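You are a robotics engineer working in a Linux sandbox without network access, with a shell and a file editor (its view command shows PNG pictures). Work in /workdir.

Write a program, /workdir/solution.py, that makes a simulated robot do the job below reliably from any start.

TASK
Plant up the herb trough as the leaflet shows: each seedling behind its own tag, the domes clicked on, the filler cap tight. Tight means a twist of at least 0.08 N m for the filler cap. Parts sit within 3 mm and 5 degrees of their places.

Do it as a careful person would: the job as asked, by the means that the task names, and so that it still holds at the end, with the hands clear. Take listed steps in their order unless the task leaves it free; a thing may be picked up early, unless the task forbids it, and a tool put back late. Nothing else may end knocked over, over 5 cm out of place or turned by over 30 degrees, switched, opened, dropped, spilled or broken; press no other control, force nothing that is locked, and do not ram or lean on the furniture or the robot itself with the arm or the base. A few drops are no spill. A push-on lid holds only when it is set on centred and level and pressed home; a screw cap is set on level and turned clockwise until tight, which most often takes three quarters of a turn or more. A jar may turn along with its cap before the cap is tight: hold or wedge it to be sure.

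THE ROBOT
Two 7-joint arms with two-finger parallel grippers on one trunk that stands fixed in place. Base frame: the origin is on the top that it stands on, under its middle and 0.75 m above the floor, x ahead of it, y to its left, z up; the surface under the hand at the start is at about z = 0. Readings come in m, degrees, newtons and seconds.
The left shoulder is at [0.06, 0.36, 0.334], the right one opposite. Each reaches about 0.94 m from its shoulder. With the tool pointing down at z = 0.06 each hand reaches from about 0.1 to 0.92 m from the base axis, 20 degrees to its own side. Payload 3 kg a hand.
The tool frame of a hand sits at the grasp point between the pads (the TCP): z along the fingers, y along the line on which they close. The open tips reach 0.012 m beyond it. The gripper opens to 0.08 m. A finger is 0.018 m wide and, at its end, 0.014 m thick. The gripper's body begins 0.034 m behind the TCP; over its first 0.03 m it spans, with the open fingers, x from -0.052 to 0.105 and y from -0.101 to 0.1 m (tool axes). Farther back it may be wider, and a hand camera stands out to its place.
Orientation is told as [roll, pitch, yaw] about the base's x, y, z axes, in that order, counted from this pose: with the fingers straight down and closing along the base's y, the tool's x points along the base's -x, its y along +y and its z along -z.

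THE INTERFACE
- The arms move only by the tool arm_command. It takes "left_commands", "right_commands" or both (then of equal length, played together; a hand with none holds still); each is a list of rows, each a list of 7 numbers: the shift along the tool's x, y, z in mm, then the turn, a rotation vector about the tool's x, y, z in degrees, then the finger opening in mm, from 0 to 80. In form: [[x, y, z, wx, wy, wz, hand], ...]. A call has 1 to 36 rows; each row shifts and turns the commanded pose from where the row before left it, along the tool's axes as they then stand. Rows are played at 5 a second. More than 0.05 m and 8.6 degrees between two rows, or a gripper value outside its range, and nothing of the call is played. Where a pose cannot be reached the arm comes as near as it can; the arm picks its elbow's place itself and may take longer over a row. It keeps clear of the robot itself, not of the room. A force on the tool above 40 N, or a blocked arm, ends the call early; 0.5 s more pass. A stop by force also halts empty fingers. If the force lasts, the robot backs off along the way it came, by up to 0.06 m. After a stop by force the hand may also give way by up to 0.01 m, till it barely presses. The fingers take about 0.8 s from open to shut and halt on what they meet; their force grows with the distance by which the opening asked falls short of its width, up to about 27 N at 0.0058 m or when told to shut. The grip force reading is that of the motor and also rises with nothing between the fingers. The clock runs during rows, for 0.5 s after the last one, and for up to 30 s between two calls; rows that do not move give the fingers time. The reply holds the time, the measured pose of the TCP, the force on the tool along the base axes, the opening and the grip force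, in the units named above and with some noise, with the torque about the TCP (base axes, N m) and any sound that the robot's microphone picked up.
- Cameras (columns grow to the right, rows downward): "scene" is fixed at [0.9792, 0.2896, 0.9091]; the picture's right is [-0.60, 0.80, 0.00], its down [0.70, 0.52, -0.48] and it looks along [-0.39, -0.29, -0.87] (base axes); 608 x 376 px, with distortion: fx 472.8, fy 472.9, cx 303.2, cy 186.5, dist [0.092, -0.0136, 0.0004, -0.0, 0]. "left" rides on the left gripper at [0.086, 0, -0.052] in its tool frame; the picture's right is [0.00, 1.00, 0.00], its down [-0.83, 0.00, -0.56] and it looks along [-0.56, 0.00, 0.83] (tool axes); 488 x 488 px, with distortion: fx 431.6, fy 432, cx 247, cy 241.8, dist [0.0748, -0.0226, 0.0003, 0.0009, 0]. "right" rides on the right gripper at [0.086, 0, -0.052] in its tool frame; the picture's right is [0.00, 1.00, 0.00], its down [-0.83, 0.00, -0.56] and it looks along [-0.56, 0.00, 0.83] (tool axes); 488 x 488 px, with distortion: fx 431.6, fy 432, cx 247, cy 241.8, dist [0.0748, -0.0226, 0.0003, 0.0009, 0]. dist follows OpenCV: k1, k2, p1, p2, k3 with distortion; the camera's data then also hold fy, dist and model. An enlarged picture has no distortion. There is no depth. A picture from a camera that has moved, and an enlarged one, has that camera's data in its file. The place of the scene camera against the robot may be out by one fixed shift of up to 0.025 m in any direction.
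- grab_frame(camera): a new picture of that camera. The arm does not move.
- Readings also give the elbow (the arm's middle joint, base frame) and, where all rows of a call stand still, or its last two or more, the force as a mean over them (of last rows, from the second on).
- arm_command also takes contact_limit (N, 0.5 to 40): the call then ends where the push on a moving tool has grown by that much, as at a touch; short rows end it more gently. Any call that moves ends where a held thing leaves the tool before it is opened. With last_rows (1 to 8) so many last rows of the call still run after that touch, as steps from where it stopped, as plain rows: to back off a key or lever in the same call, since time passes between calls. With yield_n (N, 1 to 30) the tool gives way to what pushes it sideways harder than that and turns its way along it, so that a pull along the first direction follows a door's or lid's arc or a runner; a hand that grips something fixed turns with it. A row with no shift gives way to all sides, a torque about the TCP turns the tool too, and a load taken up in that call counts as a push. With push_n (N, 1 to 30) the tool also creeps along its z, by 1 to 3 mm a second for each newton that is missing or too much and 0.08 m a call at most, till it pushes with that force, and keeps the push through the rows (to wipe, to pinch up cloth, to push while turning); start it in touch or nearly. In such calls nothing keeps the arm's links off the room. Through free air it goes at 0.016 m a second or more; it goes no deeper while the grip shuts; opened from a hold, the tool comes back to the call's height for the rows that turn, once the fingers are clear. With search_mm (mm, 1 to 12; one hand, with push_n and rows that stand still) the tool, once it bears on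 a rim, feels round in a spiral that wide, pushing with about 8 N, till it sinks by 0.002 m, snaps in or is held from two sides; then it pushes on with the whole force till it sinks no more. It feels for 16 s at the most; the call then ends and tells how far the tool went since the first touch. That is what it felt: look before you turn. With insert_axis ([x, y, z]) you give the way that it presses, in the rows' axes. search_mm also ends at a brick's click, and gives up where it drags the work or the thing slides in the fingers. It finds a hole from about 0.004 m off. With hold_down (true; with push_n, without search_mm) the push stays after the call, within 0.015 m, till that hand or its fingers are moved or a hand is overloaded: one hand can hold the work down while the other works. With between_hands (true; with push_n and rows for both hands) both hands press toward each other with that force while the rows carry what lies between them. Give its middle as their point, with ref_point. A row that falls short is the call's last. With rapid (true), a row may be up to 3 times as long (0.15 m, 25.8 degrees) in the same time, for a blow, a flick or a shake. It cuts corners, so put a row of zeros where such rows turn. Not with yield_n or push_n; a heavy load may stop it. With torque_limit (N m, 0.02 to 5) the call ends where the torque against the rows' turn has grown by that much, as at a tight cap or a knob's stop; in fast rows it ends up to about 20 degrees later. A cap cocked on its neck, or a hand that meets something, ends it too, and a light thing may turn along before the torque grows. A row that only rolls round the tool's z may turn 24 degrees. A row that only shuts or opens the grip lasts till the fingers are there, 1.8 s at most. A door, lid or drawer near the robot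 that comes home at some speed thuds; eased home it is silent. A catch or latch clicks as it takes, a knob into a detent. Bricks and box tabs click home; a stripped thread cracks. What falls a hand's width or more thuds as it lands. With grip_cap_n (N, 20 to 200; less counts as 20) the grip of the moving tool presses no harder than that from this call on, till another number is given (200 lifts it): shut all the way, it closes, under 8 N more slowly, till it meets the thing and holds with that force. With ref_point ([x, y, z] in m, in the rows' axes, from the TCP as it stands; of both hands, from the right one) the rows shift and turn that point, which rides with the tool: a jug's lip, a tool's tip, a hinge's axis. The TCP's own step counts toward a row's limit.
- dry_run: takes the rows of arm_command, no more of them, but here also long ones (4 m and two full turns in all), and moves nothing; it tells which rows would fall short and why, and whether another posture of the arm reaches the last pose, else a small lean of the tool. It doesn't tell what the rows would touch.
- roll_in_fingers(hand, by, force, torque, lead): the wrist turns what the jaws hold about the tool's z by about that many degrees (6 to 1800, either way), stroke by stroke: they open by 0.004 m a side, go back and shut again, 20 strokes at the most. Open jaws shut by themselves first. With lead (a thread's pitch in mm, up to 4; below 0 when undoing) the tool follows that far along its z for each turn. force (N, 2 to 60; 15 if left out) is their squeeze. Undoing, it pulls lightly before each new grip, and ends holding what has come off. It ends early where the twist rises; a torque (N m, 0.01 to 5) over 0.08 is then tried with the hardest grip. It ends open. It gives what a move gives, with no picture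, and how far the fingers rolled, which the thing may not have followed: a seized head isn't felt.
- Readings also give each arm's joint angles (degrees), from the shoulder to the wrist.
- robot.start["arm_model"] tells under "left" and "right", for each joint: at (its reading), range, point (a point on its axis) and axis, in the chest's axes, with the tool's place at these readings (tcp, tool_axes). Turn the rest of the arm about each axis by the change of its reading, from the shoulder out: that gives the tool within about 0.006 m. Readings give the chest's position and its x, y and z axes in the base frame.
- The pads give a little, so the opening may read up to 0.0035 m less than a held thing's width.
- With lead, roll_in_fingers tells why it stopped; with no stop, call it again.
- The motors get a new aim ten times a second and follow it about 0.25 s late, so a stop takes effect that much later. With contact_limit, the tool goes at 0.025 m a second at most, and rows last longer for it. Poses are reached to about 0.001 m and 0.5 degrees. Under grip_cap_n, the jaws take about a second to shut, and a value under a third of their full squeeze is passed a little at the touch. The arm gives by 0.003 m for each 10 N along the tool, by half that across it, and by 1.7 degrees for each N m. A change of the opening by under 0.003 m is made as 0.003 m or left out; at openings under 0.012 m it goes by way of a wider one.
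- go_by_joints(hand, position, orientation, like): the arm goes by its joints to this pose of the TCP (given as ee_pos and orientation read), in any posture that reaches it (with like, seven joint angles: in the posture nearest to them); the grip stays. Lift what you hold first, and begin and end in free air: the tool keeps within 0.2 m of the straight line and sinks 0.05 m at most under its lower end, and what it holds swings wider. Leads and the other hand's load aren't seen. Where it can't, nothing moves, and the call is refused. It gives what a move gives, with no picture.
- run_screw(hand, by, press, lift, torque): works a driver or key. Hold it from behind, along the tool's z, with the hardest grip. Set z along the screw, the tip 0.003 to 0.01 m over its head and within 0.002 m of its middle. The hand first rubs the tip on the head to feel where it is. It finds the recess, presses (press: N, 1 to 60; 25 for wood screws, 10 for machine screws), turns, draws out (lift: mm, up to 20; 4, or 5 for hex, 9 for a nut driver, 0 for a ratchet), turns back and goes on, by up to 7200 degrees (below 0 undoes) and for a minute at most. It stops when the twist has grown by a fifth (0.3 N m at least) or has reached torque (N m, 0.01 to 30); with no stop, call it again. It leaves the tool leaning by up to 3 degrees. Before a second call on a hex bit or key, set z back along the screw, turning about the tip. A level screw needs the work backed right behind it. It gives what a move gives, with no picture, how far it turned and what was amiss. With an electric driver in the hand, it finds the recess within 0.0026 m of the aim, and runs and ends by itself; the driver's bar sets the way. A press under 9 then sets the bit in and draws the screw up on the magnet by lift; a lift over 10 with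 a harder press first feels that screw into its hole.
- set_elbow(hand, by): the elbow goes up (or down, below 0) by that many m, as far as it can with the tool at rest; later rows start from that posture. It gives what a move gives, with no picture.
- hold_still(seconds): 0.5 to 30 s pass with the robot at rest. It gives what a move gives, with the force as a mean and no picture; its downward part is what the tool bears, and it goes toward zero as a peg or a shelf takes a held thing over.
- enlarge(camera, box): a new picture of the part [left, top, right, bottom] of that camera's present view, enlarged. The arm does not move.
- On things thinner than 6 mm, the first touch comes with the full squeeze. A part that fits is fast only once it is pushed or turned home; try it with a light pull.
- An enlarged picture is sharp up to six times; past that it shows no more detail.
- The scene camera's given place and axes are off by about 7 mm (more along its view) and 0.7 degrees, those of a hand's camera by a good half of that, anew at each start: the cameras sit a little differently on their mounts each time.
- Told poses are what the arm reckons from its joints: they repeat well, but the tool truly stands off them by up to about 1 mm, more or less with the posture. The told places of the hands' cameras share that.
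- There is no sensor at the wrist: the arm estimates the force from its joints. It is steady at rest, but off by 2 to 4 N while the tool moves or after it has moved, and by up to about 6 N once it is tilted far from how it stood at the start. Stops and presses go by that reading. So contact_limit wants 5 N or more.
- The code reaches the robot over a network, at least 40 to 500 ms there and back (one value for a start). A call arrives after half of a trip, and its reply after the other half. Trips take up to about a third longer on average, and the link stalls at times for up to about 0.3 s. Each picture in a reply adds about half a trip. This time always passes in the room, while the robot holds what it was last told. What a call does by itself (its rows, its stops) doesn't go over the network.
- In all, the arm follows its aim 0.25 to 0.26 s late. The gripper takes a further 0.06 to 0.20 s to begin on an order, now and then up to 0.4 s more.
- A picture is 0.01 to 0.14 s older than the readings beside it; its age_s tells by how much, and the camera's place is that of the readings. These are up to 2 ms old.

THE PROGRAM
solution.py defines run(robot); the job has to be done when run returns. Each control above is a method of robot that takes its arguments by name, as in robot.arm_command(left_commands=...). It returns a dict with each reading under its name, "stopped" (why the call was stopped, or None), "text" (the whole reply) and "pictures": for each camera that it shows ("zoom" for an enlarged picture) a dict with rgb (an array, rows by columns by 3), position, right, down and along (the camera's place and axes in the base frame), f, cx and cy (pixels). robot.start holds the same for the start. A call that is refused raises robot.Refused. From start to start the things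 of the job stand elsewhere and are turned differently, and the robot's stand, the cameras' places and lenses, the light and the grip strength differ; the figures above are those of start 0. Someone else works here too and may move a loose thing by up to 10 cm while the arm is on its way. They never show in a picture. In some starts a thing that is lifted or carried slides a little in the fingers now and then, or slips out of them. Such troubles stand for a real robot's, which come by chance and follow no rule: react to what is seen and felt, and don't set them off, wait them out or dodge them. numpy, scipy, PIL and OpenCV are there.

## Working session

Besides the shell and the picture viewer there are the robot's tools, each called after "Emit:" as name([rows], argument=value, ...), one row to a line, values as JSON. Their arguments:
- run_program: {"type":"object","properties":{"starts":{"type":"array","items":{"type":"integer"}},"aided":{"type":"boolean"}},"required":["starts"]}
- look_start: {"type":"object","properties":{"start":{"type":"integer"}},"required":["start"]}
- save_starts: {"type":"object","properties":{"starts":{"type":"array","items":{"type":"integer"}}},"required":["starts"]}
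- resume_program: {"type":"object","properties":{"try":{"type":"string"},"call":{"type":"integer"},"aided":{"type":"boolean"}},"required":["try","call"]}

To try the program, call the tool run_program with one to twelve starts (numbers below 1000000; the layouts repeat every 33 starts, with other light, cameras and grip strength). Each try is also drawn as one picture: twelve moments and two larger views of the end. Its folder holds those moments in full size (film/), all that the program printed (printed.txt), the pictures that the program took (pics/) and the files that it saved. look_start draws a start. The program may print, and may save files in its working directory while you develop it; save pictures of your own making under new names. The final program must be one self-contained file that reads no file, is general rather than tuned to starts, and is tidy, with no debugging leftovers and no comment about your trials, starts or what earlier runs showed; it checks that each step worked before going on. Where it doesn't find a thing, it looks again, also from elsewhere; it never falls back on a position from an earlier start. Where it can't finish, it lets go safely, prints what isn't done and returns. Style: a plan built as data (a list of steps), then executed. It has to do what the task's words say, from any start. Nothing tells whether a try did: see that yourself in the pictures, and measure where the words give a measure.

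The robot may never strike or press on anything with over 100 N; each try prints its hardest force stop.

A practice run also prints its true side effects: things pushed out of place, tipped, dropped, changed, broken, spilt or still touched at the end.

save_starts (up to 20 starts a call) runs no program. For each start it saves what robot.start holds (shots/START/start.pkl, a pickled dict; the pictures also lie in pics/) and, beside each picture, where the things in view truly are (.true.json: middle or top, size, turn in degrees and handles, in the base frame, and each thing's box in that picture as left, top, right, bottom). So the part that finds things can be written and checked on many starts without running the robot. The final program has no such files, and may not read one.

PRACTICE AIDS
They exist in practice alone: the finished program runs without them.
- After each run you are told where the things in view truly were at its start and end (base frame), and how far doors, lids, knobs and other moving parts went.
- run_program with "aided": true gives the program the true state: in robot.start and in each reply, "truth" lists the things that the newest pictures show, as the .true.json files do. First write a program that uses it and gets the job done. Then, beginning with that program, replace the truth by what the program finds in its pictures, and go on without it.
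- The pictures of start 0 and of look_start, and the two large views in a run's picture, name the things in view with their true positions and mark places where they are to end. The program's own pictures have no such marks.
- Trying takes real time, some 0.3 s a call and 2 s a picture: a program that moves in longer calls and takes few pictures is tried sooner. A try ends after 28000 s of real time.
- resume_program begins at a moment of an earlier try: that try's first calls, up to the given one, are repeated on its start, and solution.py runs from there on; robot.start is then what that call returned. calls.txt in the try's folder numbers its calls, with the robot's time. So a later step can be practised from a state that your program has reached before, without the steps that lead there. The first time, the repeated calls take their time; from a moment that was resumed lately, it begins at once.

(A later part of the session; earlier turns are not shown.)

Emit:
run_program(starts=[326576,124959,750349,268251,326045,52759,233567,874961,8893,388474,136926])

```text
start 326576: the program ran to its end; ended at 791 s after 402 calls; force stops 0; side effects: none; picture: runs/091_start326576/film.png
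truly, at the start (base frame, m): herb trough middle [0.544, -0.035, 0.031], turned 80.0 degrees; pot deck middle [0.442, -0.47, 0.023], turned -162.0 degrees; wick pot middle [0.627, -0.305, 0.032], turned -111.0 degrees; basil seedling middle [0.566, 0.293, 0.036], turned 93.0 degrees; basil tag middle [0.642, 0.381, 0.025], turned 93.0 degrees; wick pot middle [0.532, -0.309, 0.032], turned 82.0 degrees; chive seedling middle [0.562, 0.378, 0.038], turned 93.0 degrees; chive tag middle [0.649, 0.211, 0.025], turned 93.0 degrees; wick pot middle [0.443, -0.296, 0.032], turned 82.0 degrees; red kale seedling middle [0.569, 0.208, 0.035], turned 93.0 degrees; red kale tag middle [0.646, 0.296, 0.025], turned 93.0 degrees; filler cap middle [0.542, -0.24, 0.013], turned 82.0 degrees; clear dome middle [0.475, 0.204, 0.047], turned 93.0 degrees; clear dome middle [0.471, 0.289, 0.047], turned 93.0 degrees; clear dome middle [0.467, 0.373, 0.047], turned 93.0 degrees; folded shorts middle [0.566, 0.667, 0.024], turned 88.0 degrees
truly, at the end (base frame, m): herb trough middle [0.544, -0.035, 0.031], turned 80.0 degrees; pot deck middle [0.545, -0.035, 0.067], turned 80.0 degrees; wick pot middle [0.545, 0.017, 0.048], turned -47.0 degrees; basil seedling middle [0.521, -0.121, 0.079], turned 28.0 degrees; basil tag middle [0.567, -0.13, 0.07], turned 81.0 degrees; wick pot middle [0.522, -0.122, 0.048], turned 102.0 degrees; chive seedling middle [0.533, -0.053, 0.081], turned 127.0 degrees; chive tag middle [0.579, -0.061, 0.07], turned 81.0 degrees; wick pot middle [0.533, -0.053, 0.048], turned 140.0 degrees; red kale seedling middle [0.545, 0.017, 0.078], turned 159.0 degrees; red kale tag middle [0.591, 0.008, 0.07], turned 81.0 degrees; filler cap middle [0.555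, 0.073, 0.069], turned -107.0 degrees; clear dome middle [0.522, -0.122, 0.105], turned 117.0 degrees; clear dome middle [0.533, -0.053, 0.105], turned 111.0 degrees; clear dome middle [0.545, 0.017, 0.105], turned 0.0 degrees; orange walking shorts middle [0.29, 0.642, 0.028], its own corners (two of the hem, then the upper outer ends) [[0.254, 0.667, 0.001], [0.258, 0.573, 0.001], [0.244, 0.56, 0.044], [0.227, 0.688, 0.011]], the middle of its top edge [0.278, 0.56, 0.051], 22% lying open
All done.

start 124959: the program ran to its end; ended at 918 s after 400 calls; force stops 0; side effects: none; picture: runs/091_start124959/film.png
truly, at the start (base frame, m): herb trough middle [0.513, -0.085, 0.031], turned 96.0 degrees; pot deck middle [0.46, -0.515, 0.024], turned 18.0 degrees; wick pot middle [0.651, -0.139, 0.027], turned -59.0 degrees; basil seedling middle [0.551, 0.232, 0.036], turned 90.0 degrees; basil tag middle [0.63, 0.317, 0.025], turned 90.0 degrees; wick pot middle [0.491, -0.355, 0.032], turned 84.0 degrees; chive seedling middle [0.55, 0.317, 0.038], turned 90.0 degrees; chive tag middle [0.631, 0.147, 0.025], turned 90.0 degrees; wick pot middle [0.209, -0.361, 0.027], turned 148.0 degrees; red kale seedling middle [0.551, 0.147, 0.035], turned 90.0 degrees; red kale tag middle [0.631, 0.232, 0.025], turned 90.0 degrees; filler cap middle [0.499, -0.287, 0.013], turned 84.0 degrees; clear dome middle [0.456, 0.146, 0.047], turned 90.0 degrees; clear dome middle [0.456, 0.231, 0.047], turned 90.0 degrees; clear dome middle [0.455, 0.316, 0.047], turned 90.0 degrees; parts tray middle [0.541, 0.232, 0.012], turned 90.0 degrees
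truly, at the end (base frame, m): herb trough middle [0.51, -0.087, 0.031], turned 97.0 degrees; pot deck middle [0.509, -0.088, 0.067], turned 97.0 degrees; wick pot middle [0.511, -0.178, 0.048], turned -25.0 degrees; basil seedling middle [0.511, -0.177, 0.079], turned 68.0 degrees; basil tag middle [0.557, -0.172, 0.07], turned 97.0 degrees; wick pot middle [0.503, -0.108, 0.048], turned 146.0 degrees; chive seedling middle [0.503, -0.108, 0.081], turned 150.0 degrees; chive tag middle [0.549, -0.103, 0.07], turned 97.0 degrees; wick pot middle [0.495, -0.039, 0.048], turned -119.0 degrees; red kale seedling middle [0.495, -0.04, 0.078], turned 164.0 degrees; red kale tag middle [0.541, -0.033, 0.07], turned 97.0 degrees; filler cap middle [0.489, 0.019, 0.069], turned -61.0 degrees; clear dome middle [0.511, -0.178, 0.105], turned 76.0 degrees; clear dome middle [0.503, -0.108, 0.105], turned 99.0 degrees; clear dome middle [0.495, -0.039, 0.105], turned 8.0 degrees; orange walking shorts middle [0.309, 0.612, 0.028], its own corners (two of the hem, then the upper outer ends) [[0.275, 0.639, 0.001], [0.273, 0.544, 0.001], [0.257, 0.533, 0.044], [0.248, 0.661, 0.011]], the middle of its top edge [0.291, 0.53, 0.051], 22% lying open
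All done.

start 750349: the program ran to its end; ended at 1006 s after 485 calls; force stops 0; side effects: none; picture: runs/091_start750349/film.png
truly, at the start (base frame, m): herb trough middle [0.539, -0.024, 0.031], turned 86.0 degrees; pot deck middle [0.618, -0.435, 0.025], turned 179.0 degrees; wick pot middle [0.667, -0.125, 0.027], turned -63.0 degrees; basil seedling middle [0.527, 0.311, 0.036], turned 91.0 degrees; basil tag middle [0.605, 0.398, 0.025], turned 91.0 degrees; wick pot middle [0.56, -0.292, 0.032], turned 92.0 degrees; chive seedling middle [0.525, 0.396, 0.038], turned 91.0 degrees; chive tag middle [0.609, 0.228, 0.025], turned 91.0 degrees; wick pot middle [0.471, -0.295, 0.032], turned 92.0 degrees; red kale seedling middle [0.529, 0.226, 0.035], turned 91.0 degrees; red kale tag middle [0.607, 0.313, 0.025], turned 91.0 degrees; filler cap middle [0.558, -0.223, 0.013], turned 92.0 degrees; clear dome middle [0.416, 0.224, 0.034], turned 64.0 degrees; clear dome middle [0.432, 0.309, 0.047], turned 91.0 degrees; clear dome middle [0.418, 0.384, 0.034], turned -115.0 degrees; parts tray middle [0.517, 0.311, 0.012], turned 91.0 degrees
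truly, at the end (base frame, m): herb trough middle [0.539, -0.024, 0.031], turned 86.0 degrees; pot deck middle [0.538, -0.025, 0.067], turned 86.0 degrees; wick pot middle [0.524, -0.115, 0.048], turned -140.0 degrees; basil seedling middle [0.524, -0.114, 0.079], turned 72.0 degrees; basil tag middle [0.571, -0.117, 0.07], turned 86.0 degrees; wick pot middle [0.528, -0.045, 0.048], turned 116.0 degrees; chive seedling middle [0.528, -0.044, 0.081], turned 140.0 degrees; chive tag middle [0.575, -0.048, 0.07], turned 86.0 degrees; wick pot middle [0.533, 0.025, 0.048], turned 147.0 degrees; red kale seedling middle [0.532, 0.025, 0.078], turned 21.0 degrees; red kale tag middle [0.58, 0.022, 0.07], turned 88.0 degrees; filler cap middle [0.537, 0.083, 0.069], turned -64.0 degrees; clear dome middle [0.528, -0.045, 0.105], turned -140.0 degrees; clear dome middle [0.524, -0.115, 0.105], turned 132.0 degrees; clear dome middle [0.533, 0.025, 0.105], turned -138.0 degrees; orange walking shorts middle [0.249, 0.653, 0.028], its own corners (two of the hem, then the upper outer ends) [[0.212, 0.676, 0.001], [0.221, 0.582, 0.001], [0.207, 0.569, 0.044], [0.183, 0.695, 0.011]], the middle of its top edge [0.241, 0.57, 0.051], 22% lying open
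All done.

start 268251: the program ran to its end; ended at 777 s after 390 calls; force stops 0; side effects: none; picture: runs/091_start268251/film.png
truly, at the start (base frame, m): herb trough middle [0.498, 0.043, 0.031], turned 94.0 degrees; pot deck middle [0.426, -0.356, 0.024], turned -8.0 degrees; wick pot middle [0.412, -0.21, 0.032], turned 176.0 degrees; basil seedling middle [0.489, 0.363, 0.036], turned 98.0 degrees; basil tag middle [0.556, 0.458, 0.025], turned 98.0 degrees; wick pot middle [0.524, -0.227, 0.032], turned 93.0 degrees; chive seedling middle [0.477, 0.447, 0.038], turned 98.0 degrees; chive tag middle [0.58, 0.289, 0.025], turned 98.0 degrees; wick pot middle [0.615, -0.151, 0.032], turned 95.0 degrees; red kale seedling middle [0.484, 0.285, 0.035], turned -11.0 degrees; red kale tag middle [0.568, 0.374, 0.025], turned 98.0 degrees; filler cap middle [0.52, -0.158, 0.013], turned 93.0 degrees; clear dome middle [0.406, 0.265, 0.047], turned 98.0 degrees; clear dome middle [0.395, 0.349, 0.047], turned 98.0 degrees; clear dome middle [0.383, 0.434, 0.047], turned 98.0 degrees; parts tray middle [0.479, 0.361, 0.012], turned 98.0 degrees
truly, at the end (base frame, m): herb trough middle [0.498, 0.043, 0.031], turned 94.0 degrees; pot deck middle [0.497, 0.043, 0.067], turned 94.0 degrees; wick pot middle [0.491, 0.023, 0.048], turned -116.0 degrees; basil seedling middle [0.496, -0.046, 0.079], turned 40.0 degrees; basil tag middle [0.541, -0.044, 0.07], turned 94.0 degrees; wick pot middle [0.484, 0.093, 0.048], turned 110.0 degrees; chive seedling middle [0.491, 0.023, 0.081], turned 149.0 degrees; chive tag middle [0.536, 0.026, 0.07], turned 95.0 degrees; wick pot middle [0.495, -0.046, 0.048], turned 87.0 degrees; red kale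 seedling middle [0.484, 0.093, 0.078], turned -68.0 degrees; red kale tag middle [0.531, 0.096, 0.07], turned 95.0 degrees; filler cap middle [0.481, 0.15, 0.069], turned -47.0 degrees; clear dome middle [0.495, -0.046, 0.105], turned 15.0 degrees; clear dome middle [0.491, 0.023, 0.105], turned 10.0 degrees; clear dome middle [0.484, 0.093, 0.105], turned 24.0 degrees; folded shorts middle [0.434, 0.745, 0.024], turned 97.0 degrees
All done.

start 326045: the program ran to its end; ended at 960 s after 434 calls; force stops 0; side effects: none; picture: runs/091_start326045/film.png
truly, at the start (base frame, m): herb trough middle [0.551, -0.099, 0.031], turned 73.0 degrees; pot deck middle [0.459, -0.488, 0.025], turned -15.0 degrees; wick pot middle [0.663, -0.43, 0.032], turned 74.0 degrees; basil seedling middle [0.562, 0.221, 0.036], turned 99.0 degrees; basil tag middle [0.628, 0.318, 0.025], turned 99.0 degrees; wick pot middle [0.556, -0.371, 0.032], turned 88.0 degrees; chive seedling middle [0.549, 0.305, 0.038], turned 99.0 degrees; chive tag middle [0.655, 0.15, 0.025], turned 99.0 degrees; wick pot middle [0.469, -0.347, 0.032], turned 127.0 degrees; red kale seedling middle [0.576, 0.137, 0.035], turned 99.0 degrees; red kale tag middle [0.641, 0.234, 0.025], turned 99.0 degrees; filler cap middle [0.559, -0.302, 0.013], turned 88.0 degrees; clear dome middle [0.482, 0.122, 0.047], turned 99.0 degrees; clear dome middle [0.469, 0.206, 0.047], turned 99.0 degrees; clear dome middle [0.474, 0.301, 0.034], turned -18.0 degrees; parts tray middle [0.552, 0.22, 0.012], turned 99.0 degrees
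truly, at the end (base frame, m): herb trough middle [0.55, -0.098, 0.031], turned 73.0 degrees; pot deck middle [0.55, -0.098, 0.067], turned 73.0 degrees; wick pot middle [0.557, -0.049, 0.048], turned 134.0 degrees; basil seedling middle [0.517, -0.182, 0.079], turned 67.0 degrees; basil tag middle [0.561, -0.196, 0.07], turned 73.0 degrees; wick pot middle [0.536, -0.115, 0.048], turned 86.0 degrees; chive seedling middle [0.537, -0.115, 0.081], turned 6.0 degrees; chive tag middle [0.581, -0.129, 0.07], turned 73.0 degrees; wick pot middle [0.516, -0.182, 0.048], turned 168.0 degrees; red kale seedling middle [0.558, -0.049, 0.078], turned 166.0 degrees; red kale tag middle [0.602, -0.062, 0.07], turned 73.0 degrees; filler cap middle [0.574, 0.007, 0.069], turned -78.0 degrees; clear dome middle [0.516, -0.182, 0.105], turned 109.0 degrees; clear dome middle [0.536, -0.115, 0.105], turned 71.0 degrees; clear dome middle [0.557, -0.049, 0.105], turned 152.0 degrees; orange walking shorts middle [0.27, 0.572, 0.028], its own corners (two of the hem, then the upper outer ends) [[0.233, 0.595, 0.001], [0.242, 0.501, 0.001], [0.228, 0.487, 0.044], [0.204, 0.614, 0.011]], the middle of its top edge [0.262, 0.489, 0.051], 22% lying open
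All done.

start 52759: the program ran to its end; ended at 822 s after 393 calls; force stops 0; side effects: none; picture: runs/091_start52759/film.png
truly, at the start (base frame, m): herb trough middle [0.525, -0.008, 0.031], turned 85.0 degrees; pot deck middle [0.497, -0.406, 0.025], turned 180.0 degrees; wick pot middle [0.655, -0.158, 0.027], turned -145.0 degrees; basil seedling middle [0.519, 0.312, 0.036], turned 89.0 degrees; basil tag middle [0.6, 0.396, 0.025], turned 89.0 degrees; wick pot middle [0.532, -0.277, 0.032], turned 88.0 degrees; chive seedling middle [0.522, 0.38, 0.038], turned 152.0 degrees; chive tag middle [0.599, 0.226, 0.025], turned 89.0 degrees; wick pot middle [0.412, -0.239, 0.032], turned 72.0 degrees; red kale seedling middle [0.533, 0.232, 0.035], turned -51.0 degrees; red kale tag middle [0.599, 0.311, 0.025], turned 89.0 degrees; filler cap middle [0.534, -0.208, 0.013], turned 88.0 degrees; clear dome middle [0.424, 0.228, 0.047], turned 89.0 degrees; clear dome middle [0.424, 0.313, 0.047], turned 89.0 degrees; clear dome middle [0.425, 0.398, 0.047], turned 89.0 degrees; parts tray middle [0.509, 0.312, 0.012], turned 89.0 degrees
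truly, at the end (base frame, m): herb trough middle [0.525, -0.009, 0.031], turned 84.0 degrees; pot deck middle [0.525, -0.009, 0.067], turned 84.0 degrees; wick pot middle [0.508, -0.097, 0.048], turned 164.0 degrees; basil seedling middle [0.508, -0.097, 0.079], turned 47.0 degrees; basil tag middle [0.554, -0.103, 0.07], turned 84.0 degrees; wick pot middle [0.521, 0.042, 0.048], turned 155.0 degrees; chive seedling middle [0.515, -0.027, 0.081], turned -137.0 degrees; chive tag middle [0.561, -0.033, 0.07], turned 84.0 degrees; wick pot middle [0.515, -0.027, 0.048], turned 116.0 degrees; red kale seedling middle [0.522, 0.042, 0.078], turned -96.0 degrees; red kale tag middle [0.568, 0.037, 0.07], turned 84.0 degrees; filler cap middle [0.528, 0.099, 0.069], turned -73.0 degrees; clear dome middle [0.508, -0.097, 0.105], turned 5.0 degrees; clear dome middle [0.515, -0.027, 0.105], turned -13.0 degrees; clear dome middle [0.521, 0.042, 0.105], turned 3.0 degrees; folded shorts middle [0.515, 0.705, 0.024], turned 91.0 degrees
All done.

start 233567: the program ran to its end; ended at 907 s after 393 calls; force stops 0; side effects: none; picture: runs/091_start233567/film.png
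truly, at the start (base frame, m): herb trough middle [0.525, -0.067, 0.031], turned 88.0 degrees; pot deck middle [0.5, -0.483, 0.025], turned 21.0 degrees; wick pot middle [0.636, -0.346, 0.032], turned 93.0 degrees; basil seedling middle [0.562, 0.261, 0.036], turned 81.0 degrees; basil tag middle [0.655, 0.332, 0.025], turned 81.0 degrees; wick pot middle [0.546, -0.35, 0.032], turned 93.0 degrees; chive seedling middle [0.56, 0.338, 0.038], turned -21.0 degrees; chive tag middle [0.627, 0.164, 0.025], turned 81.0 degrees; wick pot middle [0.438, -0.299, 0.032], turned 58.0 degrees; red kale seedling middle [0.548, 0.177, 0.035], turned 81.0 degrees; red kale tag middle [0.641, 0.248, 0.025], turned 81.0 degrees; clear dome middle [0.455, 0.193, 0.047], turned 81.0 degrees; clear dome middle [0.468, 0.277, 0.047], turned 81.0 degrees; clear dome middle [0.482, 0.361, 0.047], turned 81.0 degrees; parts tray middle [0.552, 0.263, 0.012], turned 81.0 degrees; folded shorts middle [0.543, 0.648, 0.024], turned 91.0 degrees
truly, at the end (base frame, m): herb trough middle [0.524, -0.066, 0.031], turned 89.0 degrees; pot deck middle [0.523, -0.065, 0.067], turned 89.0 degrees; wick pot middle [0.516, -0.015, 0.048], turned 106.0 degrees; basil seedling middle [0.512, -0.154, 0.079], turned 64.0 degrees; basil tag middle [0.559, -0.157, 0.07], turned 89.0 degrees; wick pot middle [0.514, -0.085, 0.048], turned 106.0 degrees; chive seedling middle [0.514, -0.085, 0.081], turned 61.0 degrees; chive tag middle [0.561, -0.086, 0.07], turned 89.0 degrees; wick pot middle [0.513, -0.155, 0.048], turned 100.0 degrees; red kale seedling middle [0.516, -0.015, 0.078], turned 167.0 degrees; red kale tag middle [0.563, -0.017, 0.07], turned 89.0 degrees; filler cap middle [0.518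, 0.043, 0.069], turned 164.0 degrees; clear dome middle [0.513, -0.155, 0.105], turned 56.0 degrees; clear dome middle [0.514, -0.085, 0.105], turned 80.0 degrees; clear dome middle [0.516, -0.015, 0.105], turned 80.0 degrees; orange walking shorts middle [0.269, 0.609, 0.028], its own corners (two of the hem, then the upper outer ends) [[0.231, 0.632, 0.001], [0.24, 0.538, 0.001], [0.226, 0.525, 0.044], [0.203, 0.652, 0.011]], the middle of its top edge [0.26, 0.526, 0.051], 22% lying open
All done.

start 874961: the program ran to its end; ended at 1030 s after 461 calls; force stops 0; side effects: none; picture: runs/091_start874961/film.png
truly, at the start (base frame, m): herb trough middle [0.508, -0.085, 0.031], turned 88.0 degrees; pot deck middle [0.384, -0.472, 0.024], turned 1.0 degrees; wick pot middle [0.433, -0.323, 0.032], turned -124.0 degrees; basil seedling middle [0.574, 0.225, 0.036], turned 84.0 degrees; basil tag middle [0.662, 0.301, 0.025], turned 84.0 degrees; wick pot middle [0.507, -0.373, 0.032], turned 82.0 degrees; chive seedling middle [0.582, 0.309, 0.038], turned 84.0 degrees; chive tag middle [0.645, 0.132, 0.025], turned 84.0 degrees; wick pot middle [0.653, -0.22, 0.027], turned -36.0 degrees; red kale seedling middle [0.565, 0.14, 0.035], turned 84.0 degrees; red kale tag middle [0.653, 0.217, 0.025], turned 84.0 degrees; filler cap middle [0.516, -0.305, 0.013], turned 82.0 degrees; clear dome middle [0.471, 0.149, 0.047], turned 84.0 degrees; clear dome middle [0.495, 0.231, 0.034], turned -95.0 degrees; clear dome middle [0.487, 0.318, 0.047], turned 84.0 degrees; parts tray middle [0.564, 0.226, 0.012], turned 84.0 degrees
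truly, at the end (base frame, m): herb trough middle [0.508, -0.085, 0.031], turned 88.0 degrees; pot deck middle [0.508, -0.086, 0.067], turned 87.0 degrees; wick pot middle [0.499, -0.105, 0.048], turned -56.0 degrees; basil seedling middle [0.495, -0.176, 0.079], turned 109.0 degrees; basil tag middle [0.543, -0.177, 0.07], turned 87.0 degrees; wick pot middle [0.502, -0.036, 0.048], turned 124.0 degrees; chive seedling middle [0.499, -0.106, 0.081], turned 146.0 degrees; chive tag middle [0.545, -0.108, 0.07], turned 87.0 degrees; wick pot middle [0.495, -0.176, 0.048], turned -15.0 degrees; red kale seedling middle [0.502, -0.036, 0.078], turned 137.0 degrees; red kale tag middle [0.548, -0.038, 0.07], turned 87.0 degrees; filler cap middle [0.505, 0.022, 0.069], turned -62.0 degrees; clear dome middle [0.495, -0.176, 0.105], turned 70.0 degrees; clear dome middle [0.502, -0.036, 0.105], turned -125.0 degrees; clear dome middle [0.499, -0.105, 0.105], turned 63.0 degrees; orange walking shorts middle [0.333, 0.608, 0.028], its own corners (two of the hem, then the upper outer ends) [[0.299, 0.636, 0.001], [0.296, 0.541, 0.001], [0.281, 0.53, 0.044], [0.273, 0.658, 0.011]], the middle of its top edge [0.315, 0.527, 0.051], 22% lying open
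deck: stopped in row 3 (right hand): the held thing left the tool; the commanded pose is now the measured one
deck: the deck has slipped out of the fingers
All done.

start 8893: the program ran to its end; ended at 804 s after 381 calls; force stops 0; side effects: none; picture: runs/091_start8893/film.png
truly, at the start (base frame, m): herb trough middle [0.525, 0.012, 0.031], turned 85.0 degrees; pot deck middle [0.464, -0.424, 0.025], turned -159.0 degrees; wick pot middle [0.631, -0.28, 0.032], turned 89.0 degrees; basil seedling middle [0.508, 0.329, 0.036], turned 86.0 degrees; basil tag middle [0.594, 0.409, 0.025], turned 86.0 degrees; wick pot middle [0.541, -0.279, 0.032], turned 89.0 degrees; chive seedling middle [0.514, 0.414, 0.038], turned 86.0 degrees; chive tag middle [0.582, 0.239, 0.025], turned 86.0 degrees; wick pot middle [0.656, -0.066, 0.027], turned 76.0 degrees; red kale seedling middle [0.502, 0.263, 0.035], turned -145.0 degrees; red kale tag middle [0.588, 0.324, 0.025], turned 86.0 degrees; filler cap middle [0.542, -0.21, 0.013], turned 89.0 degrees; clear dome middle [0.408, 0.251, 0.047], turned 86.0 degrees; clear dome middle [0.413, 0.336, 0.047], turned 86.0 degrees; clear dome middle [0.419, 0.421, 0.047], turned 86.0 degrees; parts tray middle [0.498, 0.33, 0.012], turned 86.0 degrees
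truly, at the end (base frame, m): herb trough middle [0.525, 0.012, 0.031], turned 85.0 degrees; pot deck middle [0.524, 0.013, 0.067], turned 86.0 degrees; wick pot middle [0.519, 0.064, 0.048], turned 159.0 degrees; basil seedling middle [0.509, -0.075, 0.079], turned 33.0 degrees; basil tag middle [0.556, -0.08, 0.07], turned 86.0 degrees; wick pot middle [0.514, -0.006, 0.048], turned 105.0 degrees; chive seedling middle [0.514, -0.006, 0.081], turned 153.0 degrees; chive tag middle [0.561, -0.01, 0.07], turned 86.0 degrees; wick pot middle [0.509, -0.076, 0.048], turned 104.0 degrees; red kale seedling middle [0.519, 0.064, 0.078], turned -70.0 degrees; red kale tag middle [0.566, 0.06, 0.07], turned 86.0 degrees; filler cap middle [0.524, 0.121, 0.069], turned -128.0 degrees; clear dome middle [0.509, -0.076, 0.105], turned -40.0 degrees; clear dome middle [0.514, -0.006, 0.105], turned -19.0 degrees; clear dome middle [0.519, 0.064, 0.105], turned 2.0 degrees; folded shorts middle [0.481, 0.713, 0.024], turned 94.0 degrees
All done.

start 388474: the program ran to its end; ended at 905 s after 433 calls; force stops 0; side effects: none; picture: runs/091_start388474/film.png
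truly, at the start (base frame, m): herb trough middle [0.526, -0.014, 0.031], turned 81.0 degrees; pot deck middle [0.592, -0.412, 0.025], turned -178.0 degrees; wick pot middle [0.679, -0.023, 0.027], turned 31.0 degrees; basil seedling middle [0.54, 0.311, 0.036], turned 96.0 degrees; basil tag middle [0.611, 0.404, 0.025], turned 96.0 degrees; chive seedling middle [0.531, 0.395, 0.038], turned 96.0 degrees; chive tag middle [0.629, 0.235, 0.025], turned 96.0 degrees; wick pot middle [0.63, -0.252, 0.032], turned 20.0 degrees; red kale seedling middle [0.554, 0.219, 0.035], turned 58.0 degrees; red kale tag middle [0.62, 0.319, 0.025], turned 96.0 degrees; clear dome middle [0.445, 0.212, 0.034], turned 38.0 degrees; clear dome middle [0.446, 0.301, 0.047], turned 96.0 degrees; parts tray middle [0.53, 0.31, 0.012], turned 96.0 degrees; parts tray middle [0.549, -0.312, 0.007], turned 92.0 degrees; folded shorts middle [0.502, 0.703, 0.024], turned 93.0 degrees; folded shorts middle [0.52, 0.718, 0.008], turned 91.0 degrees
truly, at the end (base frame, m): herb trough middle [0.525, -0.015, 0.031], turned 82.0 degrees; pot deck middle [0.525, -0.015, 0.067], turned 82.0 degrees; wick pot middle [0.504, -0.103, 0.048], turned -48.0 degrees; basil seedling middle [0.504, -0.103, 0.079], turned 31.0 degrees; basil tag middle [0.55, -0.11, 0.07], turned 82.0 degrees; wick pot middle [0.524, 0.035, 0.048], turned 157.0 degrees; chive seedling middle [0.514, -0.034, 0.081], turned 149.0 degrees; chive tag middle [0.56, -0.041, 0.07], turned 82.0 degrees; wick pot middle [0.514, -0.034, 0.048], turned 21.0 degrees; red kale seedling middle [0.524, 0.036, 0.078], turned 38.0 degrees; red kale tag middle [0.57, 0.028, 0.07], turned 82.0 degrees; filler cap middle [0.533, 0.093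, 0.069], turned -133.0 degrees; clear dome middle [0.524, 0.035, 0.105], turned 179.0 degrees; clear dome middle [0.504, -0.103, 0.105], turned -4.0 degrees; clear dome middle [0.514, -0.034, 0.105], turned 0.0 degrees; folded shorts middle [0.502, 0.703, 0.024], turned 93.0 degrees
All done.

start 136926: the program ran to its end; ended at 995 s after 428 calls; force stops 0; side effects: none; picture: runs/091_start136926/film.png
truly, at the start (base frame, m): herb trough middle [0.514, -0.024, 0.031], turned 96.0 degrees; pot deck middle [0.57, -0.474, 0.021], turned 2.0 degrees; wick pot middle [0.482, -0.378, 0.032], turned -89.0 degrees; basil seedling middle [0.52, 0.309, 0.036], turned 97.0 degrees; basil tag middle [0.59, 0.403, 0.025], turned 97.0 degrees; wick pot middle [0.522, -0.294, 0.032], turned 93.0 degrees; chive seedling middle [0.529, 0.384, 0.038], turned -114.0 degrees; chive tag middle [0.61, 0.234, 0.025], turned 97.0 degrees; wick pot middle [0.404, -0.301, 0.032], turned 76.0 degrees; red kale seedling middle [0.53, 0.224, 0.035], turned 97.0 degrees; red kale tag middle [0.6, 0.318, 0.025], turned 97.0 degrees; filler cap middle [0.519, -0.225, 0.013], turned 93.0 degrees; clear dome middle [0.436, 0.213, 0.047], turned 97.0 degrees; clear dome middle [0.426, 0.298, 0.047], turned 97.0 degrees; clear dome middle [0.403, 0.369, 0.033], turned -129.0 degrees; herb trough leaflet middle [0.216, -0.041, 0.133], turned 85.0 degrees
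truly, at the end (base frame, m): herb trough middle [0.514, -0.024, 0.031], turned 96.0 degrees; pot deck middle [0.515, -0.025, 0.067], turned 96.0 degrees; wick pot middle [0.501, 0.024, 0.048], turned -22.0 degrees; basil seedling middle [0.517, -0.114, 0.079], turned 115.0 degrees; basil tag middle [0.563, -0.11, 0.07], turned 96.0 degrees; wick pot middle [0.517, -0.114, 0.048], turned 115.0 degrees; chive seedling middle [0.508, -0.044, 0.081], turned 177.0 degrees; chive tag middle [0.555, -0.041, 0.07], turned 96.0 degrees; wick pot middle [0.508, -0.045, 0.048], turned 158.0 degrees; red kale seedling middle [0.501, 0.024, 0.078], turned 161.0 degrees; red kale tag middle [0.547, 0.029, 0.07], turned 96.0 degrees; filler cap middle [0.495, 0.082, 0.069], turned -58.0 degrees; clear dome middle [0.517, -0.114, 0.105], turned 111.0 degrees; clear dome middle [0.508, -0.045, 0.105], turned 122.0 degrees; clear dome middle [0.501, 0.024, 0.105], turned -129.0 degrees; folded shorts middle [0.509, 0.696, 0.024], turned 92.0 degrees
All done.
```

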